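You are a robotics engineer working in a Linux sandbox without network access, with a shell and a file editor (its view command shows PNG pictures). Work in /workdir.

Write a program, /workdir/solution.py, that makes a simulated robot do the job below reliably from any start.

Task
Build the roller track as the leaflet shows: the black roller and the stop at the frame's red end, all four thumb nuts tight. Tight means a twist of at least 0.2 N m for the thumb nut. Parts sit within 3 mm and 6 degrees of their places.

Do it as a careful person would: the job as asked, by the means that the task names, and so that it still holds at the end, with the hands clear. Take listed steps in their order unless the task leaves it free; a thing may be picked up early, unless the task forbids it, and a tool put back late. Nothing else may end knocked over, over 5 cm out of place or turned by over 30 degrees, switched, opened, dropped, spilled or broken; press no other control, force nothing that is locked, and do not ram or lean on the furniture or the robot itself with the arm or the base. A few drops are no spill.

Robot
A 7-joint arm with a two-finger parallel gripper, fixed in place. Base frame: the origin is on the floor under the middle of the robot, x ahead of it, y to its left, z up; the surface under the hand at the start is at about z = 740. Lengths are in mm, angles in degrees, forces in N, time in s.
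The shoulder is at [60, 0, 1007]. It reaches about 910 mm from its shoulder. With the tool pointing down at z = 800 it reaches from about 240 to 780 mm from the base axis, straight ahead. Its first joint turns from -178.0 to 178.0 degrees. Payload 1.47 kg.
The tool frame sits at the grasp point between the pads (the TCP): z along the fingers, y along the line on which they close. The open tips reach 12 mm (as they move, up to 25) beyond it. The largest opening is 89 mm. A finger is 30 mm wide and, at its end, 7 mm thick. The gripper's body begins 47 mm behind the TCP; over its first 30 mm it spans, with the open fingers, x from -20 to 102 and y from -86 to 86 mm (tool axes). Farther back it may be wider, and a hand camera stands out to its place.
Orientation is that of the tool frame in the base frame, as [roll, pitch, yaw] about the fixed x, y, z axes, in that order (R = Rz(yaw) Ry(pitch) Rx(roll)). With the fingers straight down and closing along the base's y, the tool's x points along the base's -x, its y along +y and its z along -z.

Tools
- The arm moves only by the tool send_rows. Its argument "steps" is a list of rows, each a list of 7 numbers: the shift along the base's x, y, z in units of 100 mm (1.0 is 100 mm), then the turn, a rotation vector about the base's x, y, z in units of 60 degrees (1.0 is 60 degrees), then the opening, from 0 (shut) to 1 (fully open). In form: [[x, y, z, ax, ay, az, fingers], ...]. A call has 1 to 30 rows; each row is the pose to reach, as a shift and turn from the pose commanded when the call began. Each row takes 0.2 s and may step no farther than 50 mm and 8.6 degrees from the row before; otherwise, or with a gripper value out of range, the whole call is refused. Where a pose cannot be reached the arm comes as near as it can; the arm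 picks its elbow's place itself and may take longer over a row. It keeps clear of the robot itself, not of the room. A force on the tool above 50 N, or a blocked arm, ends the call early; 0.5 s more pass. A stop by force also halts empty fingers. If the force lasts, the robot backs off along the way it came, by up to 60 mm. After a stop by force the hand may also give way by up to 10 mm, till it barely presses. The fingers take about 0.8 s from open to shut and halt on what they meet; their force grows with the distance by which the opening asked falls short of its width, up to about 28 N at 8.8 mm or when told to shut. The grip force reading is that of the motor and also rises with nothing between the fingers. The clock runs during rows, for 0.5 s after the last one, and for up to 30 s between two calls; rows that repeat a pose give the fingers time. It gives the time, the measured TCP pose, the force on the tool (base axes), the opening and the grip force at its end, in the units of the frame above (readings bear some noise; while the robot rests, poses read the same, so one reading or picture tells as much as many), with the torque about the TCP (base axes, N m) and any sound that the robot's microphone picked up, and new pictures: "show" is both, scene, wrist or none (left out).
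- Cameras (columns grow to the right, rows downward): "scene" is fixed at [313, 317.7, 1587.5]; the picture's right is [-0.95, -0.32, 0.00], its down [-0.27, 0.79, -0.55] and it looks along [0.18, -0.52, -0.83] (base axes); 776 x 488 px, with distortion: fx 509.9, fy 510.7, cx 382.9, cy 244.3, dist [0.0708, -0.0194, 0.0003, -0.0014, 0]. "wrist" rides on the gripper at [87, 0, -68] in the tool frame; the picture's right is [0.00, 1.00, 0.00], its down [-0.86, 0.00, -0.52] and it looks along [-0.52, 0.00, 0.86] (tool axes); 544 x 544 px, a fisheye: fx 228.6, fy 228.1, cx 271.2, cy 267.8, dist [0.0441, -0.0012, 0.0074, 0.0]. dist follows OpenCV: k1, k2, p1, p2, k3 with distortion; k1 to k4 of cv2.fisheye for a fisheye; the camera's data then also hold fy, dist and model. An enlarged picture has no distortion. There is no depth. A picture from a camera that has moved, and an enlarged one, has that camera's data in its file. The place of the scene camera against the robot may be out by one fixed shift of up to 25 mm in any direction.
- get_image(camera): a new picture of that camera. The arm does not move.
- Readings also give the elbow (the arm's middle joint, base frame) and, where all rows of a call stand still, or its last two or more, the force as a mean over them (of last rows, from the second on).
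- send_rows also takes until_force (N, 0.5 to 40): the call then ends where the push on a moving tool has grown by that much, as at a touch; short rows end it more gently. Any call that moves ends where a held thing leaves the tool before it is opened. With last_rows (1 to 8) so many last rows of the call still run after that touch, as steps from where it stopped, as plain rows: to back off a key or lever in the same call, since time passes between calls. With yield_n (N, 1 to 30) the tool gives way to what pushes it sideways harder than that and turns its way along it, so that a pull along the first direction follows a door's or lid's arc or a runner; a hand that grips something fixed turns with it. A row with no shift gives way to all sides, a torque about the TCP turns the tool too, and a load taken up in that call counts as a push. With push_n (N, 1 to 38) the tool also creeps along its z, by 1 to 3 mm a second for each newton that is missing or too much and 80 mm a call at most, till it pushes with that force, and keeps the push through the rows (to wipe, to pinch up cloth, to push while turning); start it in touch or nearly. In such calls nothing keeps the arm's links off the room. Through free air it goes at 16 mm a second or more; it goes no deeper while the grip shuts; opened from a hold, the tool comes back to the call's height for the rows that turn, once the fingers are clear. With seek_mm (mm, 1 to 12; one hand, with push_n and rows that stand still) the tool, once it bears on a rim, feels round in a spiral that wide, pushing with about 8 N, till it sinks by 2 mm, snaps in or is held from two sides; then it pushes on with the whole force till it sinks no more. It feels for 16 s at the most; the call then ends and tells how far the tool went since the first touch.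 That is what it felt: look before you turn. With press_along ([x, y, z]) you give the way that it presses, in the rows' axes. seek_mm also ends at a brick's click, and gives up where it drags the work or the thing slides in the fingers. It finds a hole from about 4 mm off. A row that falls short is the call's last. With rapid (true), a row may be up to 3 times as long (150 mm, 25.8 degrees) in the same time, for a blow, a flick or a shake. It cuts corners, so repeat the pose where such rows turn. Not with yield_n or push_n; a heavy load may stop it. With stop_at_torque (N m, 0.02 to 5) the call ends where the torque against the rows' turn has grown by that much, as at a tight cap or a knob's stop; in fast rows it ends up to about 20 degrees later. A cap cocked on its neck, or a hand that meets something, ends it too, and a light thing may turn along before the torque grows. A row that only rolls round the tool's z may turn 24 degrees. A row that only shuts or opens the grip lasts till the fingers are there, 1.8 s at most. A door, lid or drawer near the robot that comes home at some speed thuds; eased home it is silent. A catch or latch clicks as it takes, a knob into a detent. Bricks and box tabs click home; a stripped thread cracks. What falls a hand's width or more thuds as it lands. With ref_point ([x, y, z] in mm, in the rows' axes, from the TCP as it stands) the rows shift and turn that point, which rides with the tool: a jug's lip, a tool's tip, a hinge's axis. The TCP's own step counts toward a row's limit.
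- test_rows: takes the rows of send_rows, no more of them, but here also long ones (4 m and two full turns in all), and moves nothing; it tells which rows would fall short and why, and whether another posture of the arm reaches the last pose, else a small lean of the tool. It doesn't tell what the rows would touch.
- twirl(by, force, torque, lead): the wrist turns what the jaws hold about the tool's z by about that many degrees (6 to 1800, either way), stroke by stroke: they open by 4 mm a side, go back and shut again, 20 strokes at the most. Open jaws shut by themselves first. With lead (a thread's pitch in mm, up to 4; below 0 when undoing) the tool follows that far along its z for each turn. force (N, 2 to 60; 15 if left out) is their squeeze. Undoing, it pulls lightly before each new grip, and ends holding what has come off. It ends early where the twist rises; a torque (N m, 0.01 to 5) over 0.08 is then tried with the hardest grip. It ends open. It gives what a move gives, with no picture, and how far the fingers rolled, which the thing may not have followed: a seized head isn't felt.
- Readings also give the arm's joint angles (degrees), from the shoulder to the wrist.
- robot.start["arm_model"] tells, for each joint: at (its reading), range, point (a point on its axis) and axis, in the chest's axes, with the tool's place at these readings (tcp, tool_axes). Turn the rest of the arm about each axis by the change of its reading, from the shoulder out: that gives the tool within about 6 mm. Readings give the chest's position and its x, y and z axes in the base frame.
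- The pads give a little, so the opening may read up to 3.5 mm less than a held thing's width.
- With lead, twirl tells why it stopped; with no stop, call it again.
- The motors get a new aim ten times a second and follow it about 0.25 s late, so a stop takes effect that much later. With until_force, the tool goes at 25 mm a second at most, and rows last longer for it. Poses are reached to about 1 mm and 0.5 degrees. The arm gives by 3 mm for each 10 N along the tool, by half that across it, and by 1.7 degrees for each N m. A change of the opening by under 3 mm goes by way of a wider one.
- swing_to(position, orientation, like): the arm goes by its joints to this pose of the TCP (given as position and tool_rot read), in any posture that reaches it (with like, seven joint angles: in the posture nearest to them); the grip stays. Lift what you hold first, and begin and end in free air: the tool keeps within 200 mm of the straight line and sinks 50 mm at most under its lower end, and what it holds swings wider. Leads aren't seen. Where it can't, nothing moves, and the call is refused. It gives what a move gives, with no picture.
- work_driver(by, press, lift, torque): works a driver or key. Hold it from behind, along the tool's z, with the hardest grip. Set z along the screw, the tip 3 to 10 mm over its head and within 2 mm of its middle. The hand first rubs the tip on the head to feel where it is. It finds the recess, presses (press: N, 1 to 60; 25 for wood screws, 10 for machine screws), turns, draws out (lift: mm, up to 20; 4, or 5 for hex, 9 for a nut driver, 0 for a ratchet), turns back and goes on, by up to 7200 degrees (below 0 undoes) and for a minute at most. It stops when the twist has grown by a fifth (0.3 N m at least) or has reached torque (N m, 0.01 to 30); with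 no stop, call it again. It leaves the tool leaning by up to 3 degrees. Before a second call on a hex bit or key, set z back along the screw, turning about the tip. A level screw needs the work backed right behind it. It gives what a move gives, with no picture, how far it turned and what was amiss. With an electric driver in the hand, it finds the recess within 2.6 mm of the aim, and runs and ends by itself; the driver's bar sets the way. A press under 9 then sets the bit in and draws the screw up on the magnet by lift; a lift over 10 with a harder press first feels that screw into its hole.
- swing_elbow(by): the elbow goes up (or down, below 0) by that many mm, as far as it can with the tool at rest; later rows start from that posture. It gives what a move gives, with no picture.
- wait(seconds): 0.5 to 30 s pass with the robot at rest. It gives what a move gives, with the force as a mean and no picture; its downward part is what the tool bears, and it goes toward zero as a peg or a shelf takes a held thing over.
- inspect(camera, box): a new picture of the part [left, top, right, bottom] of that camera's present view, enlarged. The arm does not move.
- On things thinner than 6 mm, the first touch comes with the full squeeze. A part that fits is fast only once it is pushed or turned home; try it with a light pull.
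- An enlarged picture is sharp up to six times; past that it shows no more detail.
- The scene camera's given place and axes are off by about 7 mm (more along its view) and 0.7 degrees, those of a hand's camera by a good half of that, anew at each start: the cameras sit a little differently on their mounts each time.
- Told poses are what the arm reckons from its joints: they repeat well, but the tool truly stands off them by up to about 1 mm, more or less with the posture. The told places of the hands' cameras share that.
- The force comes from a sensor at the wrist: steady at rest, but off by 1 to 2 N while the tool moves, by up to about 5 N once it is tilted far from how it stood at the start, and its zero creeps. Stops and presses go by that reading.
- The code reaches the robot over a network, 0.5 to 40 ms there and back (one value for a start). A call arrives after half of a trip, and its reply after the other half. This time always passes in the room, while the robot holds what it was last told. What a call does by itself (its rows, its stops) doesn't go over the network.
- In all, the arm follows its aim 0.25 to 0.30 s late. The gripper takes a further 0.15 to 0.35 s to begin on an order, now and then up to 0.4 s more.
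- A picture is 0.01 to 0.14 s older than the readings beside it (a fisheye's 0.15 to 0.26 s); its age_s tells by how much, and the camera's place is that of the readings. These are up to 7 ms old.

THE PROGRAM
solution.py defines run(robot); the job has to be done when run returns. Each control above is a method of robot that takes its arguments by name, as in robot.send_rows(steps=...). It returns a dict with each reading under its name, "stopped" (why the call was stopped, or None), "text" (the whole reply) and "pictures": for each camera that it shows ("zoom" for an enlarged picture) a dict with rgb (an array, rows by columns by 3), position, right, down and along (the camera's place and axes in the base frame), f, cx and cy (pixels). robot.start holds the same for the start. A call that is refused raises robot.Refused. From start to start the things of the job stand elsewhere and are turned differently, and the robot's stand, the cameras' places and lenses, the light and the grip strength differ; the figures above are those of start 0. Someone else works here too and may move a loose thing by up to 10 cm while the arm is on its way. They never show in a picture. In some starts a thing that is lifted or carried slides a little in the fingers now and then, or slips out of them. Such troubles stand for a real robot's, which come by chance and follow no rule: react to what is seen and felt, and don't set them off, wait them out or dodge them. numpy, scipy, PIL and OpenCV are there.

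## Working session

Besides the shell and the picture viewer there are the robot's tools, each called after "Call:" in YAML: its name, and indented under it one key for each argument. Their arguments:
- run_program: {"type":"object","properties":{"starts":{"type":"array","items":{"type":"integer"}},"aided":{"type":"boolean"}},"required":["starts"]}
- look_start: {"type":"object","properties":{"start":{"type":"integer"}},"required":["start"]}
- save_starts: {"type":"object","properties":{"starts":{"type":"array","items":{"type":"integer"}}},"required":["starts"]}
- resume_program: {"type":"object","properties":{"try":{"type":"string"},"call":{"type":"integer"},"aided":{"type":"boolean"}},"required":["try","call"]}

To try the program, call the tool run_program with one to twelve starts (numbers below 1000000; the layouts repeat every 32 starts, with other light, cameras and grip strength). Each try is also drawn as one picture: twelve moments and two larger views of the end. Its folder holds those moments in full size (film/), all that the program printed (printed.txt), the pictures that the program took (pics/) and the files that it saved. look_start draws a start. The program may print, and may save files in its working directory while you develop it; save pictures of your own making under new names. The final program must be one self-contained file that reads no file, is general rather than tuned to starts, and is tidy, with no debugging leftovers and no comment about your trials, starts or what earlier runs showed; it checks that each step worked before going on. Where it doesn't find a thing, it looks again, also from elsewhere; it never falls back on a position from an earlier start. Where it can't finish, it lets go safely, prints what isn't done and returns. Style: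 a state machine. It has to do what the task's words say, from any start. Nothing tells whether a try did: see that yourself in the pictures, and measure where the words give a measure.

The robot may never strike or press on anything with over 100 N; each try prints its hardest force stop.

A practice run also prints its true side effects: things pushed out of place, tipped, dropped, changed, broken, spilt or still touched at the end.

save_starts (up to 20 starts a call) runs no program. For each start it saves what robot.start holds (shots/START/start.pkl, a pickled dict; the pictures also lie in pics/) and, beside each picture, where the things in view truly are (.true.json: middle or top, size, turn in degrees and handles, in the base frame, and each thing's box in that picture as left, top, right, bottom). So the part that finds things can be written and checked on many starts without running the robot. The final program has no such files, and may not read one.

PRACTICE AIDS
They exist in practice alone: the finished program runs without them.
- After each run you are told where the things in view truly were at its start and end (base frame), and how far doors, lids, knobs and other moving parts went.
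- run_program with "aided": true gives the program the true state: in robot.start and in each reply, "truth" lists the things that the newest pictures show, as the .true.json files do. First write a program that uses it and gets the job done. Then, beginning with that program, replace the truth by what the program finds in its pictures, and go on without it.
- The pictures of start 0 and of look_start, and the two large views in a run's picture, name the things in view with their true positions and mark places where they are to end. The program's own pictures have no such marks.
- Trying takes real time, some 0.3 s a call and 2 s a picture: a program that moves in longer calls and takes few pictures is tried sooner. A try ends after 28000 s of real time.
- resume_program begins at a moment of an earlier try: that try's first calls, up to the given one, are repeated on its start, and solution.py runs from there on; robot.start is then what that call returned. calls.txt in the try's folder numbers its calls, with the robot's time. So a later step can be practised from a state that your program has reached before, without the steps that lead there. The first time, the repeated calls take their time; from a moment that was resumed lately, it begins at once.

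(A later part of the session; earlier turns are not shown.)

```bash
cd /workdir; wc -l src/*; head -24 runs/013_start7/log.txt | cut -c1-230; echo; sed -n 1,110p runs/013_start3/log.txt | cut -c1-230
```

```text
  162 src/a_geometry.py
  209 src/b_shapes.py
  247 src/c_vision.py
  182 src/d_parts.py
   61 src/e_arm.py
  355 src/f_machine.py
 1216 total
== find_frame |  
  #1 t0.8 n1  [ 267.8 -392.3 1109.3] [-180.   -0.    0.] e [-0.6  0.3 -0.7] F [ 0.1 -0.1 -0.2] T [0.02 0.   0.  ] w 89.0 0.0 q [-61  -6  -1 100   0  86 118] S507  
  #3 t4.4 n1  [ 422.6 -168.8 1129.8] [-24.9  24.9   0.1] e [ 0.1  0.2 -0.2] F [ 0.  -0.1  0.2] T [0.03 0.01 0.01] w 89.0 0.1 q [  6 -38 -22 129 -20  62  16] S388  
  #4 LOOK 0
== calibrate |  
  #5 t6.9 n7  [ 470.8 -168.4  940.2] [-12.1  25.    0.2] e [-0.5 -0.3  0.2] F [0.6 0.1 0. ] T [0.05 0.05 0.02] w 89.0 0.1 q [ 14 -21 -39 148 -17  25   0] S300  
  #6 LOOK 1
  #7 t10.5 n13  [ 484.2 -109.6  899.4] [67.9  0.1  0. ] e [ 0.4 -0.2 -0.6] F [-0.1 -0.1 -0. ] T [ 0.03 -0.01  0.  ] w 89.0 0.0 q [ 50  -2 -64 130  -3  51 -80] S388  
  #8 LOOK 2
  #9 t14.1 n13  [537.5 -49.5 889.5] [-12.1  -0.1   0.1] e [ 0.  -0.2 -0.5] F [-0.2  0.1  0.1] T [-0.01 -0.06  0.  ] w 89.0 0.0 q [ 57  17 -66 121  20  54  -8] S425  
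  #10 LOOK 3
  #11 t16.6 n8  [ 483.3 -303.6  890. ] [-12.1  -0.2   0.1] e [-0.1 -0.   0. ] F [-0.2 -0.4  0.1] T [-0.02 -0.05  0.  ] w 89.0 0.0 q [ 18  27 -60 111  27  59 -42] S464  
  #12 LOOK 4
  #13 t20.2 n13  [ 459.3 -227.   900.1] [-92.   -0.2   0.1] e [ 0.4 -0.2  0.1] F [-0.1  0.   0.2] T [0.02 0.   0.  ] w 89.0 0.0 q [ 51  32 -89 123  37  62  35] S408  
  #14 LOOK 5
      fit FRAME q0.48 (509.8 -177.1 740.0 | 0.00 -0.00 78.43) moved (-0.8 0.5 -0.0 | 0.00 -0.00 0.43)
      fit FRAME q0.45 (509.9 -176.4 740.0 | -0.00 0.00 -101.49) moved (0.1 -0.5 -0.0 | -0.00 0.00 0.51)
!! SETBACK the frame is not to be seen
== recover |  
  #15 t21.9 n1  [ 459.4 -227.   900.2] [-92.   -0.2   0.1] e [ 0.5 -0.2  0.2] F [ 0.2 -0.2  0. ] T [0.02 0.01 0.  ] w 40.0 0.0 q [ 51  32 -89 123  37  62  35] S408  
  #16 t22.9 n2  [ 458.7 -226.8  959.5] [-92.   -0.2   0.2] e [-0.2  0.  -0.5] F [-0.1  0.2 -0.3] T [-0.02 -0.01  0.  ] w 40.0 0.1 q [ 57  32 -98 118  34  70  36] S431  
== find_frame |  
  #17 t24.4 n4  [ 458.7 -226.7 1110.7] [-92.   -0.2   0.2] e [-0.2  0.1  0.7] F [-0.3 -0.3 -0.3] T [ 0.04 -0.04 -0.01] w 40.0 0.1 q [  56   27 -106   96   26   92   41] S519  
  #19 t27.7 n1  [ 422.  -169.1 1130.2] [-25.   24.9  -0.1] e [-0.5 -0.1  0.2] F [-0.  -0.1  0.2] T [ 0.01 -0.03  0.01] w 40.0 0.1 q [  6 -38 -22 129 -20  62  16] S388  

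== find_frame |  
  #1 t1.3 n3  [  19.9  479.9 1110.2] [179.9  -0.2  -0.1] e [ 0.3 -0.2  0.2] F [0.4 0.  0.3] T [0.   0.06 0.01] w 88.8 0.0 q [ 93   1   2  92   0  87 -85] S535  
  #3 t4.6 n1  [ 342.6  282.8 1129.8] [45.2 24.9  0. ] e [-0.2 -0.  -0.2] F [-0.3 -0.   0.1] T [ 0.   -0.02 -0.01] w 88.8 0.2 q [ 14 -38  22 129  20  62 -16] S388  
  #4 LOOK 0
== calibrate |  
  #5 t7.2 n8  [388.8 468.4 939.9] [90.1 25.2  0.2] e [-0.1 -0.5 -0.1] F [ 0.2  0.4 -0.1] T [0.   0.03 0.01] w 88.8 0.1 q [ 24  10  28 118  19  35 -53] S439  
  #6 LOOK 1
  #7 t10.8 n13  [328.8 469.  900. ] [169.9  -0.   -0. ] e [-0.1  0.1  0. ] F [ 0.2 -0.1  0.1] T [0.   0.05 0.01] w 88.8 0.0 q [  30   20   34  106  -13   58 -101] S485  
  #8 LOOK 2
  #9 t14.4 n13  [258.8 508.8 890.3] [90.2  0.1  0.3] e [-0.1 -0.1  0.3] F [ 0.3 -0.2  0.1] T [0.03 0.02 0.  ] w 88.8 0.0 q [ 47  20  24 106 -10  56 -15] S488  
  #10 LOOK 3
  #11 t17.0 n8  [519.1 508.3 889.9] [90.  -0.   0.1] e [ 0.2 -0.6 -0.1] F [ 0.6 -0.1  0.2] T [ 0.01  0.01 -0.01] w 88.8 0.1 q [ 39  51  17  55 -14  75 -36] S623  
  #12 LOOK 4
  #13 t20.6 n13  [449.5 469.  900. ] [10.1 -0.1  0.1] e [0.6 0.1 0. ] F [ 0.1 -0.2  0.2] T [0.   0.02 0.01] w 88.8 0.1 q [46 30  6 87 -3 63 42] S552  
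  #14 LOOK 5
      fit FRAME q0.72 (386.5 508.6 740.0 | -0.00 0.00 1.42) moved (1.6 -0.3 -0.0 | -0.00 0.00 1.42)
      fit FRAME q0.75 (387.1 508.6 740.0 | 0.00 -0.00 -178.58) moved (-2.2 0.3 -0.0 | 0.00 -0.00 1.42)
      cal [ 0.53 -0.24 -1.66 -0.4   0.03  0.19] (387.5 507.5 740.0 | 0.00 -0.00 -178.86) 0.8193258426966292
== survey |  
  #15 t23.9 n9  [ 338.1  431.8 1130.2] [57.1 25.  -0.1] e [-0.6 -0.   0.2] F [-0.5 -0.3  0.4] T [-0.03 -0.01 -0.01] w 88.8 0.1 q [ 47 -12   9 112   3  55  -2] S464  
  #16 LOOK 6
      fit joined q0.74 (35.3 538.2 740.0 | -0.00 0.00 177.10) moved (10.7 -46.2 -0.0 | -0.00 0.00 0.10)
      fit joined q0.61 (38.0 591.2 740.0 | 0.00 -0.00 -2.87) moved (-9.5 47.8 -0.0 | 0.00 -0.00 -2.87)
      fit joined q0.06 (702.9 429.5 740.0 | 0.00 -0.00 -172.95) moved (-48.3 15.4 -0.0 | 0.00 -0.00 10.05)
      fit joined q0.80 (762.7 528.8 740.0 | -0.00 0.00 97.44) moved (-5.5 -26.7 -0.0 | -0.00 0.00 1.44)
      fit joined q0.81 (762.7 528.8 740.0 | -0.00 0.00 97.43) moved (-2.5 1.1 -0.0 | -0.00 0.00 1.43)
      fit joined q0.81 (762.7 528.8 740.0 | -0.00 0.00 97.43) moved (20.2 -34.7 -0.0 | -0.00 0.00 -1.57)
      fit RAIL q0.87 (623.9 428.7 740.0 | 0.00 0.00 87.52) moved (-2.1 4.5 -0.0 | 0.00 0.00 0.52)
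      fit RAIL q0.59 (589.7 430.1 740.0 | 0.00 0.00 -92.56) moved (2.5 -4.7 -0.0 | 0.00 0.00 0.44)
      fit RAIL q0.92 (706.1 487.8 740.0 | 0.00 -0.00 90.32) moved (0.4 2.4 0.0 | 0.00 -0.00 0.32)
      fit RAIL q0.64 (672.2 487.7 740.0 | 0.00 -0.00 -89.68) moved (-0.3 -2.4 -0.0 | 0.00 -0.00 0.32)
      fit RAIL q0.87 (623.9 428.7 740.0 | 0.00 0.00 87.52) moved (26.1 2.0 -0.0 | 0.00 0.00 0.52)
      fit RAIL q0.59 (589.7 430.1 740.0 | 0.00 0.00 -92.56) moved (-25.7 -2.2 -0.0 | 0.00 0.00 0.44)
      fit RAIL q0.87 (623.9 428.7 740.0 | 0.00 0.00 87.52) moved (-30.0 3.0 -0.0 | 0.00 0.00 0.52)
      fit RAIL q0.59 (589.7 430.1 740.0 | 0.00 0.00 -92.56) moved (30.4 -3.2 -0.0 | 0.00 0.00 0.44)
      fit NUT q1.00 (315.2 307.8 740.0 | 0.00 -0.00 -0.02) moved (-0.3 0.3 0.0 | 0.00 -0.00 -0.02)
      fit NUT q1.00 (507.3 354.8 740.0 | 0.00 -0.00 -0.02) moved (-0.2 -0.6 0.0 | 0.00 -0.00 -0.02)
      fit NUT q0.98 (459.0 338.9 740.0 | 0.00 -0.00 -0.01) moved (-0.5 -0.5 0.0 | 0.00 -0.00 -0.01)
      fit NUT q1.00 (406.3 330.2 740.0 | -0.00 0.00 -0.01) moved (-1.2 -1.3 0.0 | -0.00 0.00 -0.01)
      fit NUT q0.55 (419.9 806.5 740.0 | -0.00 0.00 0.01) moved (0.4 -4.9 -0.0 | -0.00 0.00 0.01)
      fit NUT q0.38 (632.3 751.0 740.0 | 0.00 0.00 -0.00) moved (4.7 -4.5 0.0 | 0.00 0.00 -0.00)
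      fit NUT q0.29 (152.2 237.4 740.0 | -0.00 0.00 -0.00) moved (0.6 -2.0 0.0 | -0.00 0.00 -0.00)
      fit NUT q0.34 (318.2 799.0 740.0 | -0.00 0.00 0.00) moved (-5.3 7.5 -0.0 | -0.00 0.00 0.00)
== approach | steel roller in slot 1 
  #17 t30.9 n18  [ 32.1 485.1 838.3] [177.2   0.2   0.2] e [-0.5 -0.1  0.4] F [ 0.1  0.2 -0.3] T [0.03 0.05 0.01] w 40.3 0.1 q [ 74  14  20 123  -7  44 -79] S418  
  #18 LOOK 7
      fit joined q0.79 (31.5 483.6 740.0 | -0.00 0.00 177.15) moved (-2.9 1.5 0.0 | -0.00 0.00 0.15)
      fit joined q0.62 (34.1 536.3 740.0 | -0.00 0.00 177.14) moved (0.1 -15.1 0.0 | -0.00 0.00 3.14)
      fit joined q0.65 (28.8 430.6 740.0 | -0.00 -0.00 177.17) moved (-1.7 14.5 0.0 | -0.00 -0.00 3.17)
  #19 t33.4 n6  [ 23.5 324.  837.8] [177.1   0.2   0.2] e [-0.  -0.8 -0.1] F [ 0.2  0.3 -0.3] T [0.02 0.02 0.01] w 40.3 0.1 q [ 74 -16  24 156  10  39 -88] S263  
  #20 LOOK 8
      fit joined q0.79 (31.4 483.5 740.0 | -0.00 0.00 177.16) moved (-4.0 1.1 0.0 | -0.00 0.00 0.16)
      fit joined q0.70 (28.8 430.5 740.0 | -0.00 0.00 177.17) moved (-2.2 18.1 0.0 | -0.00 0.00 0.17)
      fit joined q0.80 (34.1 536.4 740.0 | 0.00 0.00 177.17) moved (-1.3 -23.7 0.0 | 0.00 0.00 0.17)
  #21 t35.5 n4  [ 25.5 377.6 838.1] [177.2   0.2   0.2] e [-0.7  0.   0.2] F [ 0.1  0.4 -0.2] T [ 0.01 -0.01  0.01] w 40.3 0.1 q [ 71  -5  25 146   4  39 -85] S314  
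  #22 LOOK 9
      fit joined q0.71 (31.4 482.9 740.0 | -0.00 -0.00 177.17) moved (-5.2 -1.6 0.0 | -0.00 -0.00 0.17)
      fit joined q0.64 (28.8 429.9 740.0 | -0.00 -0.00 177.18) moved (-3.0 3.4 0.0 | -0.00 -0.00 3.18)
      fit joined q0.67 (34.0 535.7 740.0 | 0.00 -0.00 177.18) moved (1.3 -22.1 0.0 | 0.00 -0.00 0.18)
  #23 t37.6 n4  [ 23.5 323.8 837.8] [177.1   0.2   0.2] e [-0.1 -0.3 -0.1] F [ 0.1  0.4 -0.1] T [0.02 0.   0.01] w 40.3 0.1 q [ 73 -16  25 156  11  40 -89] S262  
  #24 LOOK 10
      fit joined q0.79 (31.6 483.1 740.0 | 0.00 0.00 177.15) moved (-4.1 0.8 0.0 | 0.00 0.00 0.15)
      fit joined q0.79 (34.3 536.0 740.0 | 0.00 0.00 177.16) moved (-1.4 -24.0 0.0 | 0.00 0.00 0.16)
      fit joined q0.70 (29.0 430.1 740.0 | -0.00 0.00 177.16) moved (-2.4 17.9 0.0 | -0.00 0.00 0.16)
== take | steel roller in slot 1 
  #25 t39.0 n1  [ 23.4 324.5 809.6] [177.2   0.2   0.2] e [-0.4  0.2 -0.3] F [-0.2 -0.1  0.4] T [ 0.02 -0.03  0.01] w 40.3 0.1 q [ 72 -11  26 157   9  33 -87] S256  
  #26 t41.0 n7 until_for=8 [ 23.7 323.6 778.2] [177.1  -0.1  -0. ] e [-0.1 -0.7  0.3] F [ 0.  -0.2  0.3] T [0.01 0.01 0.  ] w 40.3 0.1 q [ 70  -4  27 158   4  25 -84] S250  
  #27 t42.4 n1  [ 23.7 323.7 778.3] [177.2  -0.1  -0.1] e [-0.1 -0.6  0.4] F [ 0.1 -0.   0.5] T [0.05 0.09 0.01] w 27.7 27.7 q [ 70  -4  27 158   4  25 -84] S250  
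  #28 t43.6 n3  [ 23.1 323.8 807.9] [177.2  -0.1  -0.1] e [-0.7 -0.5  0. ] F [ 0.3 -0.1 -1. ] T [0.01 0.04 0.  ] w 27.7 28.0 q [ 72 -11  26 158   9  32 -87] S254  
== align | steel roller in slot 1 held (0.0 0.0 14.9 | 180.00 0.00 0.00)
  #29 t48.4 n19  [541.8 510.2 821.7] [91.1  0.2 -0.2] e [ 0.3 -0.3 -0.2] F [ 0.4  0.1 -1.2] T [0.03 0.02 0.01] w 27.7 27.6 q [ 46  58   1  52  -1  69 -44] S628  
  #30 LOOK 11
      fit STEEL_ROLLER q0.96 (542.2 510.5 806.4 | -0.20 1.48 91.19) moved (0.2 -0.3 -0.5 | 0.00 1.68 0.10)
      fit FRAME q0.80 (388.0 507.5 739.9 | 0.06 0.01 -178.81) moved (-0.4 -0.0 -0.1 | 0.06 0.01 0.05)
== insert | steel roller in slot 1 held (-0.7 0.3 15.3 | -180.00 -1.68 -0.10)
  #31 t49.6 n1  [541.7 510.  811.1] [91.1  1.5 -0. ] e [ 0.1 -0.1 -0.1] F [ 0.1  0.1 -1. ] T [-0.01 -0.03  0.  ] w 27.7 27.7 q [ 45  58   2  56  -1  66 -45] S623  
  #32 t51.3 n7 until_for=8 [541.8 510.1 803.5] [91.1  2.1  0.1] e [ 0.2  0.  12.3] F [ 0.1 -0.1 -0.8] T [0.02 0.03 0.  ] w 27.7 28.4 q [ 45  58   2  57   0  64 -45] S621 STOP stopped in row 6: the force on the tool changed by as m
== align | steel roller in slot 1 held (-0.7 0.3 15.3 | -180.00 -1.68 -0.10)
  #33 t53.1 n4  [541.4 509.7 822.4] [91.1  1.6 -0.1] e [-0.2 -0.3  0.1] F [ 0.3  0.3 -1.3] T [0.   0.02 0.  ] w 27.7 27.8 q [ 45  57   2  56  -1  67 -44] S623  
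  #34 LOOK 12
      fit STEEL_ROLLER q0.92 (541.7 509.8 807.8 | -0.10 -2.10 91.25) moved (-0.6 0.1 0.7 | -0.00 -2.18 0.05)
      fit FRAME q0.78 (388.4 507.1 740.5 | -0.03 -0.01 -178.80) moved (-0.4 0.4 0.5 | -0.03 -0.01 0.01)
  #35 t54.3 n1  [542.1 510.6 821.9] [91.2 -0.7 -0.1] e [ 0.  -0.1 -0.2] F [ 0.1 -0.2 -0.8] T [0.   0.03 0.01] w 27.7 28.1 q [ 46  60   2  50  -2  71 -44] S631  
  #36 LOOK 13
      fit STEEL_ROLLER q0.95 (542.6 510.0 806.8 | -0.10 0.15 91.36) moved (-0.1 -0.2 -0.5 | 0.00 -0.05 0.01)
      fit FRAME q0.76 (388.0 507.0 739.5 | 0.00 0.01 -178.84) moved (0.4 0.0 -0.5 | 0.00 0.01 -0.04)
== insert | steel roller in slot 1 held (0.6 0.4 15.1 | 180.00 0.55 -0.16)
  #37 t55.6 n1  [540.7 510.5 811.2] [91.2 -0.7 -0.1] e [-0.8 -0.3  0.6] F [ 0.2 -0.1 -1. ] T [0.04 0.02 0.01] w 27.7 27.7 q [ 46  60   2  51  -2  70 -43] S629  
  #38 t57.5 n7 until_for=8 [541.3 510.8 795.4] [91.1 -1.6 -0.3] e [-0.2  0.   4.8] F [-1.3 -1.7  5.6] T [-0.22  0.04  0.02] w 27.7 27.5 q [ 46  62   2  50  -3  69 -43] S631  
== align | steel roller in slot 1 held (0.6 0.4 15.1 | 180.00 0.55 -0.16)
  #39 t59.3 n4  [541.4 510.6 822.7] [91.1 -1.2 -0.1] e [-0.1 -0.1  0.6] F [ 0.3  0.2 -1.3] T [0.01 0.02 0.  ] w 27.7 28.1 q [ 46  60   2  49  -3  72 -43] S632  
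  #40 LOOK 14
      fit STEEL_ROLLER q0.97 (541.7 510.0 807.3 | -0.10 0.98 91.22) moved (0.2 0.2 -0.3 | -0.00 0.33 -0.05)
      fit FRAME q0.78 (388.2 507.5 740.5 | -0.03 0.02 -178.85) moved (-0.2 -0.4 0.5 | -0.03 0.02 -0.01)
== insert | steel roller in slot 1 held (0.3 0.3 15.4 | 180.00 0.22 -0.12)
  #41 t60.5 n1  [541.5 510.6 812. ] [91.2 -0.5 -0.1] e [-0.4 -0.3 -0. ] F [ 0.2  0.  -1.1] T [0.02 0.   0.  ] w 27.7 27.5 q [ 46  60   2  51  -3  69 -43] S629  
  #42 t62.3 n7 until_for=8 [541.7 510.8 802.6] [91.2  0.  -0.1] e [-0.2 -0.1 10.6] F [ 0.2 -0.1 -0.9] T [0.01 0.04 0.  ] w 27.7 27.9 q [ 45  60   3  53  -2  68 -43] S627 STOP stopped in row 6: the force on the tool changed by as m
== align | steel roller in slot 1 held (0.3 0.3 15.4 | 180.00 0.22 -0.12)
  #43 t64.0 n4  [542.  510.7 822.2] [91.1 -0.8 -0.1] e [ 0.1 -0.2 -0.2] F [ 0.4  0.2 -1.2] T [-0.03 -0.03  0.  ] w 27.7 27.9 q [ 46  60   3  50  -3  71 -43] S632  
  #44 LOOK 15
      fit STEEL_ROLLER q0.88 (542.5 510.2 808.6 | -0.10 -1.59 91.28) moved (-0.0 -0.2 1.8 | -0.00 -2.17 0.06)
      fit FRAME q0.78 (388.1 507.1 740.4 | 0.01 0.00 -178.80) moved (0.1 0.4 0.4 | 0.01 0.00 0.04)
  #45 t65.3 n1  [541.3 510.6 820.8] [90.9 -3.1 -0.1] e [-0.3 -0.5 -0.2] F [ 0.1 -0.3 -0.9] T [0.   0.03 0.  ] w 27.7 27.2 q [ 47  63   2  44  -4  76 -42] S638  
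  #46 LOOK 16
      fit STEEL_ROLLER q0.86 (542.1 509.3 807.1 | -0.09 0.92 91.16) moved (-0.3 -0.2 -0.0 | 0.00 0.20 0.08)
      fit FRAME q0.79 (387.7 507.1 739.7 | 0.02 -0.01 -178.90) moved (0.4 -0.0 -0.3 | 0.02 -0.01 -0.10)
== insert | steel roller in slot 1 held (1.1 0.7 13.7 | 179.99 2.18 -0.26)
  #47 t66.5 n1  [541.  511.3 810. ] [90.9 -3.  -0.1] e [0.  0.2 0.6] F [ 0.1 -0.1 -1.1] T [0.05 0.01 0.01] w 27.7 28.0 q [ 47  63   2  45  -4  74 -42] S637  
  #48 t68.8 n7 until_for=8 [540.9 511.3 795.3] [91.  -3.3 -0.1] e [-0.1  0.2  5.9] F [0.7 0.4 1.1] T [-0.1   0.01  0.05] w 27.7 27.9 q [ 47  64   2  45  -4  73 -42] S637 STOP stopped in row 7: the force on the tool changed by as m
== release | steel roller in slot 1 held (1.1 0.7 13.7 | 179.99 2.18 -0.26)
```

```bash
cd /workdir; grep -v "fit joined\|fit NUT\|fit RAIL" runs/013_start16/log.txt | tail -42 | cut -c1-250; grep -n "" runs/013_start3/calls.txt | sed -n 28,34p
```

```text
      fit FRAME q0.80 (529.1 -206.6 739.9 | -0.16 -0.06 -97.55) moved (-0.1 -0.2 -0.1 | -0.16 -0.06 -0.02)
== insert | steel roller in slot 1 held (1.2 0.2 15.2 | -180.00 -1.97 -0.23)
  #51 t84.5 n1  [550.4 -54.1 810.8] [-8.   1.5 -0.2] e [-0.3 -0.3 -0.1] F [ 0.2 -0.3 -1.4] T [ 0.05 -0.01  0.  ] w 27.6 28.3 q [  6  17 -12 124   5  38  -2] S414  
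  #52 t86.7 n7 until_for=8 [550.9 -54.4 795.9] [-7.7  1.6  0. ] e [ 0.2 -0.6  5. ] F [-0.2 -0.7 -0.2] T [ 0.03 -0.07  0.04] w 27.6 28.2 q [  5  19 -12 124   6  36  -3] S412 STOP stopped in row 7: the force on the tool changed by as much as was asked;
== release | steel roller in slot 1 held (1.2 0.2 15.2 | -180.00 -1.97 -0.23)
  #53 t88.0 n1  [550.1 -53.8 795.8] [-7.7  1.6  0. ] e [-0.8  0.6 -0.1] F [ 0.  -0.6 -0. ] T [0.06 0.   0.  ] w 33.6 0.1 q [  5  19 -12 125   6  35  -3] S412  
  #54 t89.4 n2  [550.6 -53.7 840.4] [-7.7  1.6  0. ] e [-0.3  0.7 -0.5] F [-0.2 -0.2  0.4] T [0.09 0.04 0.01] w 33.6 0.0 q [  6  14 -12 123   4  42  -2] S418  
  #55 LOOK 20
      fit track q0.81 (529.3 -206.6 739.7 | -0.21 -0.04 -97.46) moved (0.1 0.2 -0.3 | -0.21 -0.04 0.10)
== approach | steel roller in slot 2 
  #56 t93.9 n17  [378.5 100.1 837.5] [102.2   0.2   0.2] e [-1.3  0.4 -0.4] F [ 0.7 -0.2 -0.5] T [0.04 0.01 0.01] w 39.6 0.1 q [ 21 -13  -4 155  -1  39 -84] S270  
  #57 LOOK 21
== take | steel roller in slot 2 
  #58 t95.2 n1  [379.4 100.  810.1] [102.1   0.2   0.2] e [-0.5  0.   0.2] F [-0.1 -0.1  0. ] T [ 0.02 -0.02  0.01] w 39.6 0.0 q [ 21  -8  -4 156  -1  33 -84] S264  
  #59 t97.1 n7 until_for=8 [379.5 100.5 777.9] [102.1   0.2   0.2] e [-0.4  0.5  0. ] F [ 0.3 -0.3  0. ] T [0.04 0.06 0.01] w 39.6 0.1 q [ 21  -2  -4 156   0  26 -85] S260  
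  #60 t98.4 n1  [379.6 100.6 778. ] [102.1   0.2   0.2] e [-0.3  0.6  0.1] F [ 0.1 -0.3  0.2] T [0.13 0.06 0.04] w 27.6 27.7 q [ 21  -2  -4 156   0  26 -85] S260  
  #61 t99.6 n3  [378.9 100.4 807.9] [102.1   0.2   0. ] e [-1.   0.4  0. ] F [ 0.2 -0.7 -1.3] T [ 0.1   0.04 -0.01] w 27.6 28.2 q [ 21  -8  -4 156   0  32 -84] S263  
== align | steel roller in slot 2 held (0.0 0.0 14.9 | 180.00 0.00 0.00)
  #62 t104.1 n18  [542.9 -97.5 822.1] [-7.4  0.3 -0.1] e [-0.6  0.1  0.2] F [ 0.3 -0.1 -1.5] T [0.04 0.02 0.01] w 27.6 27.7 q [  3  16 -14 123   6  41  -8] S420  
  #63 LOOK 22
      fit STEEL_ROLLER q0.80 (541.4 -96.5 808.1 | -0.10 2.07 -7.38) moved (-1.7 0.8 0.9 | 0.00 2.37 0.03)
      fit STEEL_ROLLER q0.15 (547.4 -98.1 807.3 | -0.09 7.21 -7.25) moved (-1.6 -0.0 0.0 | 0.02 7.51 0.16)
      fit STEEL_ROLLER q0.80 (540.9 -96.6 804.8 | -0.10 1.33 -7.44) moved (3.8 0.6 -2.4 | -0.00 1.63 -0.03)
      fit STEEL_ROLLER q0.38 (549.3 -95.5 819.7 | -0.12 -6.05 -7.06) moved (6.1 2.9 18.5 | -0.02 -5.75 0.33)
      fit STEEL_ROLLER q0.00 (554.9 -99.1 807.3 | -0.10 -0.30 -7.40) moved (0.0 0.0 0.0 | 0.00 0.00 0.00)
      fit STEEL_ROLLER q0.23 (530.2 -95.7 810.4 | -0.11 -7.42 -7.28) moved (-0.8 0.2 3.2 | -0.01 -7.12 0.11)
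      fit track q0.72 (529.3 -206.6 739.8 | -0.13 -0.06 -97.48) moved (-0.0 0.0 -0.2 | -0.13 -0.06 -0.02)
  #64 t105.4 n1  [544.1 -98.1 820.6] [-7.6  2.4 -0.2] e [-0.6  0.4 -0.2] F [ 0.2 -0.3 -1.1] T [0.06 0.03 0.01] w 27.6 27.9 q [  3  16 -14 124   6  38  -8] S412  
  #65 LOOK 23
      fit STEEL_ROLLER q0.56 (549.7 -97.0 830.3 | -0.20 -1.33 -7.51) moved (6.6 1.0 23.8 | -0.00 -1.30 0.07)
      fit STEEL_ROLLER q0.43 (549.4 -96.3 826.4 | -0.21 -1.99 -7.35) moved (0.1 1.7 19.9 | -0.01 -1.96 0.22)
      fit STEEL_ROLLER q0.00 (537.2 -96.4 806.5 | -0.20 -0.03 -7.58) moved (0.0 0.0 0.0 | 0.00 0.00 0.00)
      fit STEEL_ROLLER q0.48 (549.7 -96.9 829.7 | -0.20 -1.57 -7.52) moved (6.5 1.1 29.2 | -0.00 -1.54 0.05)
      fit STEEL_ROLLER q0.00 (555.0 -98.8 806.5 | -0.20 -0.03 -7.58) moved (0.0 0.0 0.0 | 0.00 0.00 0.00)
      fit STEEL_ROLLER q0.23 (531.3 -96.5 811.0 | -0.18 -7.56 -7.80) moved (0.2 -0.9 4.5 | 0.02 -7.52 -0.24)
      fit track q0.75 (529.4 -207.0 740.2 | -0.14 -0.08 -97.49) moved (0.4 0.2 0.2 | -0.14 -0.08 -0.01)
  #66 t107.0 n3  [540.9 -97.9 805.7] [-7.6  1.3 -0.1] e [2.9 1.1 8.2] F [ 0.3  1.4 12.4] T [ 0.07  0.24 -0.01] w 27.6 27.3 q [  2  18 -14 124   7  37  -9] S411 STOP short 
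!! SETBACK the arm fell short
== recover | steel roller in slot 2 held (-5.7 -1.8 -9.6 | 180.00 -1.07 -0.10)
== finish | steel roller in slot 2 held (-5.7 -1.8 -9.6 | 180.00 -1.07 -0.10)
  #67 t108.5 n4  [536.9 -97.9 941.3] [-7.6  1.  -0.1] e [-4.   0.  -8.7] F [-0.2 -0.6 -1.1] T [ 0.09 -0.01  0.01] w 27.6 27.8 q [  3   4 -15 117   1  58  -5] S444 STOP short 
END 108.5
28:28 43.6 s send_rows
29:29 48.4 s send_rows
30:30 48.4 s get_image
31:31 49.6 s send_rows
32:32 51.3 s send_rows
33:33 53.1 s send_rows
34:34 53.1 s get_image
```

```bash
cd /workdir; ls; ls src dev runs; wc -l src/*.py dev/*.py; cat src/a_geometry.py src/b_shapes.py
```

```text
dev
pics
runs
shots
solution.py
src
start0
v
dev:
build.sh
exp.py
layouts.py
lib0.py
lib1.py
lib2.py
mont.py
rect.py
t1.py
t2.py
trace.py
truth.py
use.py

runs:
002_start1
004_start1
005_start1
006_start7
007_start11
007_start13
007_start20
007_start23
008_start15
008_start7
009_start10
009_start11
009_start3
009_start4
010_start7
011_start7
012_start7
013_start13
013_start16
013_start3
013_start7

src:
a_geometry.py
b_shapes.py
c_vision.py
d_parts.py
e_arm.py
f_machine.py
  162 src/a_geometry.py
  209 src/b_shapes.py
  247 src/c_vision.py
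  182 src/d_parts.py
   61 src/e_arm.py
  355 src/f_machine.py
   24 dev/exp.py
   10 dev/layouts.py
   48 dev/lib0.py
   88 dev/lib1.py
   89 dev/lib2.py
   19 dev/mont.py
   17 dev/rect.py
   10 dev/t1.py
   17 dev/t2.py
   48 dev/trace.py
    8 dev/truth.py
   43 dev/use.py
 1637 total
from dataclasses import dataclass, replace
from itertools import product

import cv2
import numpy as np
from scipy.spatial.transform import Rotation

# --------------------------------------------------------------------------------------
# Geometry. A pose is a 4 x 4 matrix in the base frame; lengths in mm, angles in degrees.
# --------------------------------------------------------------------------------------
TABLE_Z = 740.0
SHOULDER = np.array([60.0, 0.0, 1007.0])
UP = np.array([0.0, 0.0, 1.0])
WRIST_LENGTH, WRIST_OFFSET = 246.8, 76.0
FULL_STRETCH, WRIST_RANGE = 645.0, 165.0


def vec(*values):
    return np.array(values, float)


def norm(v):
    return float(np.linalg.norm(v))


def unit(v):
    return v / (np.linalg.norm(v, axis=-1, keepdims=True) + 1e-12)


def wrap(angle):
    return (angle + 180.0) % 360.0 - 180.0


def heading(v):
    return float(np.degrees(np.arctan2(v[1], v[0])))


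def toward(angle):
    return vec(np.cos(np.radians(angle)), np.sin(np.radians(angle)), 0)


def azimuth(point):
    return heading(point - SHOULDER)


def radius(point):
    return norm((point - SHOULDER)[:2])


def turn(rotvec):
    return cv2.Rodrigues(np.radians(np.asarray(rotvec, float)))[0]


def rotvec_of(rot):
    return np.degrees(Rotation.from_matrix(rot).as_rotvec())


def pose(position=(0, 0, 0), rot=None):
    out = np.eye(4)
    out[:3, 3] = position
    if rot is not None:
        out[:3, :3] = rot
    return out


def flat_pose(x, y, z, yaw):
    return pose((x, y, z), turn((0, 0, yaw)))


def screw(six):
    return pose(six[:3], turn(six[3:]))


def inverse(p):
    return pose(-p[:3, :3].T @ p[:3, 3], p[:3, :3].T)


def apply(p, points):
    return np.asarray(points, float) @ p[:3, :3].T + p[:3, 3]


def shifted(p, shift):
    return pose(p[:3, 3] + shift, p[:3, :3])


def place_of(p):
    return p[:3, 3].copy()


def yaw_of(p):
    return heading(p[:3, 0])


def gap(a, b):
    """Distance and angle between two poses."""
    return norm(a[:3, 3] - b[:3, 3]), norm(rotvec_of(a[:3, :3] @ b[:3, :3].T))


def tool_pose(position, yaw, pitch=0.0, roll=0.0):
    """Fingers down, the tool's x along yaw; pitch leans the fingertips toward that x, roll across it."""
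    lean = turn((roll, 0, 0)) @ turn((0, -pitch, 0))
    return pose(position, turn((0, 0, yaw)) @ lean @ np.diag([1.0, -1.0, -1.0]))


def tool_angles(tool):
    """The inverse of tool_pose: yaw, pitch and roll."""
    yaw = heading(tool[:3, 1]) + 90
    lean = turn((0, 0, -yaw)) @ tool[:3, :3]
    return wrap(yaw), np.degrees(np.arcsin(lean[0, 2])), -np.degrees(np.arcsin(lean[2, 1]))


def stretch(tool):
    """How far from the shoulder the arm has to reach for a tool pose."""
    wrist = place_of(tool) - WRIST_LENGTH * tool[:3, 2] - SHOULDER
    along = wrist @ tool[:3, 2]
    return float(np.hypot(along, np.sqrt(max(wrist @ wrist - along ** 2, 0)) - WRIST_OFFSET))


def wrist_turn(tool):
    """The last joint's angle, near enough: zero with the camera pointing away from the robot."""
    return wrap(azimuth(place_of(tool) - WRIST_LENGTH * tool[:3, 2]) - tool_angles(tool)[0])


def reachable(tool, margin=0.0):
    return stretch(tool) <= FULL_STRETCH - margin and abs(wrist_turn(tool)) <= WRIST_RANGE - margin


def drawn_in(tool):
    """The nearest pose toward the robot that the arm reaches."""
    while stretch(tool) > FULL_STRETCH - 1:
        tool = shifted(tool, -2 * toward(azimuth(place_of(tool))))
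    return tool


def retreat(tool, distance):
    return shifted(tool, -distance * tool[:3, 2])


def straight(start, end, step=45.0, angle=7.5):
    """Poses along the straight line from one pose to another."""
    shift, rotvec = place_of(end) - place_of(start), rotvec_of(end[:3, :3] @ start[:3, :3].T)
    count = int(max(1, np.ceil(norm(shift) / step), np.ceil(norm(rotvec) / angle)))
    return [pose(place_of(start) + shift * k / count, turn(rotvec * k / count) @ start[:3, :3])
            for k in range(1, count + 1)]


def curved(start, end):
    """Poses along a curve round the robot that keeps within the arm's reach and the wrist's range."""
    def polar(tool):
        point, (yaw, pitch, roll) = place_of(tool), tool_angles(tool)
        return vec(azimuth(point), radius(point), point[2], wrap(yaw - azimuth(point)), pitch, roll)

    def between(share):
        around, out, z, yaw, pitch, roll = first + share * (last - first)
        return drawn_in(tool_pose(SHOULDER * (1, 1, 0) + out * toward(around) + z * UP, around + yaw, pitch, roll))

    first, last = polar(start), polar(end)
    for count in range(1, 200):
        poses = [start] + [between(k / count) for k in range(1, count)] + [end]
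        if all(gap(a, b)[0] < 47 and gap(a, b)[1] < 7.8 for a, b in zip(poses, poses[1:])):
            break
    return poses[1:]


# --------------------------------------------------------------------------------------
# Shapes of the things, as boxes and cylinders with a colour each.
# --------------------------------------------------------------------------------------
NOTHING, HAND, BLUE, RED, YELLOW, WOOD, PALE, STEEL, BLACK, BRASS, PAPER = range(11)
AXES = [np.roll(np.eye(3), -along, 0) for along in range(3)]


class Shape:
    """Casts rays at a thing and lists points on its edges, a step apart where a step is given."""

    def __init__(self):
        self.boxes, self.cylinders, self.holes = [], [], []

    def box(self, low, high, colour, step=None, fillet=0.0):
        self.boxes.append((np.minimum(low, high) * 1.0, np.maximum(low, high) * 1.0, colour, step, fillet))
        return self

    def cylinder(self, first, second, size, colour, step=None, hollow=False):
        """From one end's middle to the other's, along an axis; a hollow one is a hole through a box."""
        along = int(np.argmax(np.abs(np.subtract(second, first))))
        ends = np.minimum(first, second) * 1.0, np.maximum(first, second) * 1.0
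        (self.holes if hollow else self.cylinders).append((*ends, along, size / 2, colour, step))
        return self

    def joined(self, other, where, edges=False):
        """A copy with another shape added, which stands square to this one."""
        both = Shape()
        both.boxes, both.cylinders, both.holes = list(self.boxes), list(self.cylinders), list(self.holes)
        for low, high, colour, step, fillet in other.boxes:
            both.box(*apply(where, (low, high)), colour, edges and step, fillet)
        for group in (other.cylinders, other.holes):
            for low, high, _, size, colour, step in group:
                both.cylinder(*apply(where, (low, high)), 2 * size, colour, edges and step, group is other.holes)
        return both

    def cast(self, eye, rays):
        """Depth and colour of the first surface along each unit ray."""
        depth, colour = np.full(len(rays), np.inf), np.full(len(rays), NOTHING)
        rays = np.where(np.abs(rays) < 1e-9, 1e-9, rays)

        def span(low, high, along, size):
            across = [i for i in range(3) if i != along]
            start, flat = (eye - low)[across], rays[:, across]
            a, b = (flat ** 2).sum(1), flat @ start
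            root = np.sqrt(np.maximum(b * b - a * (start @ start - size ** 2), 0))
            first, second = (low - eye)[along] / rays[:, along], (high - eye)[along] / rays[:, along]
            return (np.maximum((-b - root) / a, np.minimum(first, second)),
                    np.minimum((-b + root) / a, np.maximum(first, second)))

        def enter(near, far, own):
            hit = (near < far) & (near > 0) & (near < depth)
            depth[hit], colour[hit] = near[hit], own

        gaps = [span(*hole[:4]) for hole in self.holes]
        for low, high, own, _, _ in self.boxes:
            a, b = (low - eye) / rays, (high - eye) / rays
            near, far = np.minimum(a, b).max(1), np.maximum(a, b).min(1)
            for start, end in gaps:
                near = np.where((start <= near + 1e-6) & (near < end), end + 1e-6, near)
            enter(near, far, own)
        for low, high, along, size, own, _ in self.cylinders:
            enter(*span(low, high, along, size), own)
        return depth, colour

    def distance(self, points):
        """How far each point is from the surface, negative inside."""
        outside = [np.maximum(low - points, points - high) for low, high, *_ in self.boxes]
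        for low, high, along, size, _, _ in self.cylinders:
            aside = np.linalg.norm(np.delete(points - low, along, 1), axis=1) - size
            outside.append(np.column_stack([aside, np.maximum(low - points, points - high)[:, along]]))
        return np.min([np.linalg.norm(np.maximum(d, 0), axis=1) + np.minimum(d.max(1), 0) for d in outside], 0)

    def edges(self, eye):
        """Columns of point, tangent, direction of the rounded corner, fillet and colour."""
        rows = []
        for low, high, colour, step, fillet in self.boxes:
            for along, a, b in product(range(3 if step else 0), (1, -1), (1, -1)):
                axis, first, second = AXES[along]
                corner, half = a * first + b * second, (high - low)[along] / 2 - 1 - fillet
                if half > 0 and (corner[2] >= 0 or high[2] - low[2] > 1):
                    steps = np.linspace(-half, half, int(2 * half / step) + 3)[1:-1, None]
                    rows.append(((low + high + corner * (high - low)) / 2 + steps * axis, axis, corner, fillet, colour))
        for low, high, along, size, colour, step in self.cylinders + self.holes:
            if not step:
                continue
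            axis, first, second = AXES[along]
            angles = np.linspace(0, 2 * np.pi, max(12, int(2 * np.pi * size / step)), endpoint=False)[:, None]
            spokes = np.cos(angles) * first + np.sin(angles) * second
            rows += [(end + size * spokes, np.cross(axis, spokes), 0, 0, colour) for end in (low, high)]
            offset = (eye - low) * (1 - axis)
            share = size / max(norm(offset), size + 0.01)
            for side in (1, -1):
                spoke = share * unit(offset) + side * np.sqrt(1 - share ** 2) * np.cross(axis, unit(offset))
                line = np.linspace(low, high, int(norm(high - low) / step / 2) + 3)[1:-1]
                rows.append((line + size * spoke, axis, 0, 0, colour))
        return [np.concatenate([np.broadcast_to(row[k], row[0].shape if k < 3 else len(row[0])) for row in rows])
                for k in range(5)]


def grid(xs, ys, zs):
    return np.array(list(product(np.atleast_1d(xs), np.atleast_1d(ys), np.atleast_1d(zs))), float)


def finger_reach(width):
    """How far the fingertips stand beyond the TCP at an opening."""
    return float(np.interp(width, (0, 18, 31, 45, 60, 75, 89), (24.6, 25.1, 24.8, 23.5, 21.2, 17.5, 12.2)))


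def hand_shape(width):
    """A generous outline of the fingers and the gripper's body, in the tool frame, to mask them in pictures."""
    shape, tip = Shape(), finger_reach(width)
    for side in (1, -1):
        inner = side * (width / 2 - 0.5)
        shape.box((-16.5, inner, tip - 48), (16.5, inner + side * 9, tip + 1.5), HAND)
        shape.box((-12, inner, tip - 60), (12, inner + side * 17, tip - 8), HAND)
        shape.box((-16, inner - side * 2, -70), (16, inner + side * 24, tip - 38), HAND)
        shape.box((-16, side * 10, -70), (16, inner + side * 45, tip - 48), HAND)
    return shape.box((-20, -80, -120), (24, 80, -45), HAND)


def hand_points(width):
    """Points on the fingers, the gripper's body, the camera and the wrist, in the tool frame."""
    tip, sides = finger_reach(width), vec(1, -1)[:, None]

    def pair(xs, offsets, zs):
        return grid(xs, (sides * (width / 2 + vec(*offsets))).ravel(), zs)

    return np.concatenate([
        pair((-15, -5, 5, 15), (0, 7), tip - vec(0, 7, 14, 28)), pair((-9, 9), (13,), tip - vec(15, 28)),
        pair((-15, 15), (0, 20), -20), pair((-15, 15), (44,), -47), grid((-20, 10, 40), (-50, 0, 50), (-47, -100)),
        grid((70, 102), (-22, 0, 22), (-47, -70, -95)), grid((-50, 0, 50), (-50, 0, 50), (-150, -200, -250))])


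# The frame: origin on the table under its middle, x toward the red end.
FRAME_TOP = 50.0
SLOT_X = 44.0 * (np.arange(8) - 3.5)
STUDS = grid((-110, 110), (-96, 96), FRAME_TOP)
STUD = Shape().cylinder((0, 0, 0), (0, 0, 15), 6, STEEL, 1.2)


def frame_shape():
    shape = Shape()
    for side in (1, -1):
        shape.box((-172, 81 * side, 10), (172, 111 * side, FRAME_TOP), BLUE, 4, 0.8)
        shape.box((172, 71 * side, 10), (178, 111 * side, FRAME_TOP), RED, 3, 1.5)
        shape.box((-172, 71 * side, 10), (172, 81 * side, FRAME_TOP), STEEL)
        shape.box((119 * side, -71, 0), (143 * side, 71, 18), BLUE, 6, 0.8)
    for stud in STUDS:
        shape = shape.joined(STUD, pose(stud))
    return shape


def roller_shape(colour):
    """Origin in the middle of the axle, x along it."""
    shape = Shape().cylinder((-66, 0, 0), (66, 0, 0), 28, colour, 2.5 if colour == BLACK else None)
    for side in (1, -1):
        shape.cylinder((66 * side, 0, 0), (69 * side, 0, 0), 24, BLACK, 1.2)
        shape.cylinder((69 * side, 0, 0), (79 * side, 0, 0), 6, STEEL)
    return shape


def stand_shape(slots, half_width, height):
    """A wooden stand: a board with a slotted wall at both ends of x, whose top looks paler than the rest."""
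    shape = Shape().box((-87, -half_width, 0), (87, half_width, 4), WOOD)
    ends = np.r_[-half_width, np.add.outer(slots, (-4.4, 4.4)).ravel(), half_width].reshape(-1, 2)
    for side in (1, -1):
        shape.box((71 * side, -half_width, 0), (87 * side, half_width, height - 10), WOOD)
        for first, last in ends:
            shape.box((71 * side, first, height - 10), (87 * side, last, height - 0.1), WOOD)
            shape.box((71 * side, first, height - 0.1), (87 * side, last, height), PALE, 5)
    return shape


FRAME = frame_shape()
STEEL_ROLLER, BLACK_ROLLER = roller_shape(STEEL), roller_shape(BLACK)
RACK_Y = 53.0 * np.arange(-3, 4)
RACK, HOLDER = stand_shape(RACK_Y, 172, 30), stand_shape([0], 18, 27)
RACK_PLACES = [pose((0, y, 23)) for y in RACK_Y]
STOP = (Shape().box((-69, -3, 0), (69, 3, 40), RED, 4, 0.5).box((-79.5, -3, 8), (79.5, 3, 22), RED, 1.5, 0.5)
        .box((-66, -6, 38), (66, 6, 54), RED, 2, 3))
RAIL = (Shape().box((-172, -2, 0), (172, 36, 4), YELLOW, 6, 0.5).box((-172, -2, 0), (172, 2, 20), YELLOW, 6, 0.5)
        .cylinder((-110, 21, 0), (-110, 21, 4), 7.5, YELLOW, 0.8, hollow=True)
        .cylinder((110, 21, 0), (110, 21, 4), 7.5, YELLOW, 0.8, hollow=True))
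NUT = Shape().cylinder((0, 0, 0), (0, 0, 18), 12, BRASS, 1.5).cylinder((0, 0, 18), (0, 0, 30), 26.4, BLACK, 1.5)


# Marks for a coarse search: a colour, points on a thing that show it and points round it that don't.
def bar_marks(colour, length, ys, zs, aside, beyond):
    along = np.linspace(-length, length, 11)
    return colour, grid(along, ys, zs), np.concatenate([grid(along[::2], aside, zs), grid((-beyond, beyond), ys, zs)])


def ring(size, z):
    return np.array([size * toward(angle) + z * UP for angle in range(0, 360, 30)])


FRAME_MARKS = bar_marks(BLUE, 165, (-104, -88, 88, 104), 50, (-135, -40, 40, 135), 190)
RAIL_MARKS = bar_marks(YELLOW, 166, (-13, 0, 13), 6, (-30, 30), 182)
STOP_MARKS = bar_marks(RED, 62, (-3, 3), 55, (-22, 22), 88)
RACK_MARKS = (WOOD, grid((-79, 79), np.r_[-168, 53 * np.arange(-2.5, 3), 168], 30),
              np.concatenate([grid((-104, 104), (-150, -50, 50, 150), 30), grid((-79, -79, 79, 79), (-186, 186), 30)]))
NUT_MARKS = BLACK, np.concatenate([ring(4, 28), ring(9, 28)]), ring(23, 28)
LEAFLET_MARKS = (PAPER, np.concatenate([grid(np.linspace(-200, 200, 11), z / 2, z) for z in (10, 50)]),
                 np.concatenate([grid(np.linspace(-200, 200, 9), -6, 0), grid((-222, 222), (0, 5, 10), 10),
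                                 grid((-222, 222), (20, 25), 50)]))
LEAFLET = Shape().box((-213, 0, 0), (213, 40, 300), PAPER)
LEAFLET_LEAN = screw((0, 0, 0, -26.6, 0, 0))
```

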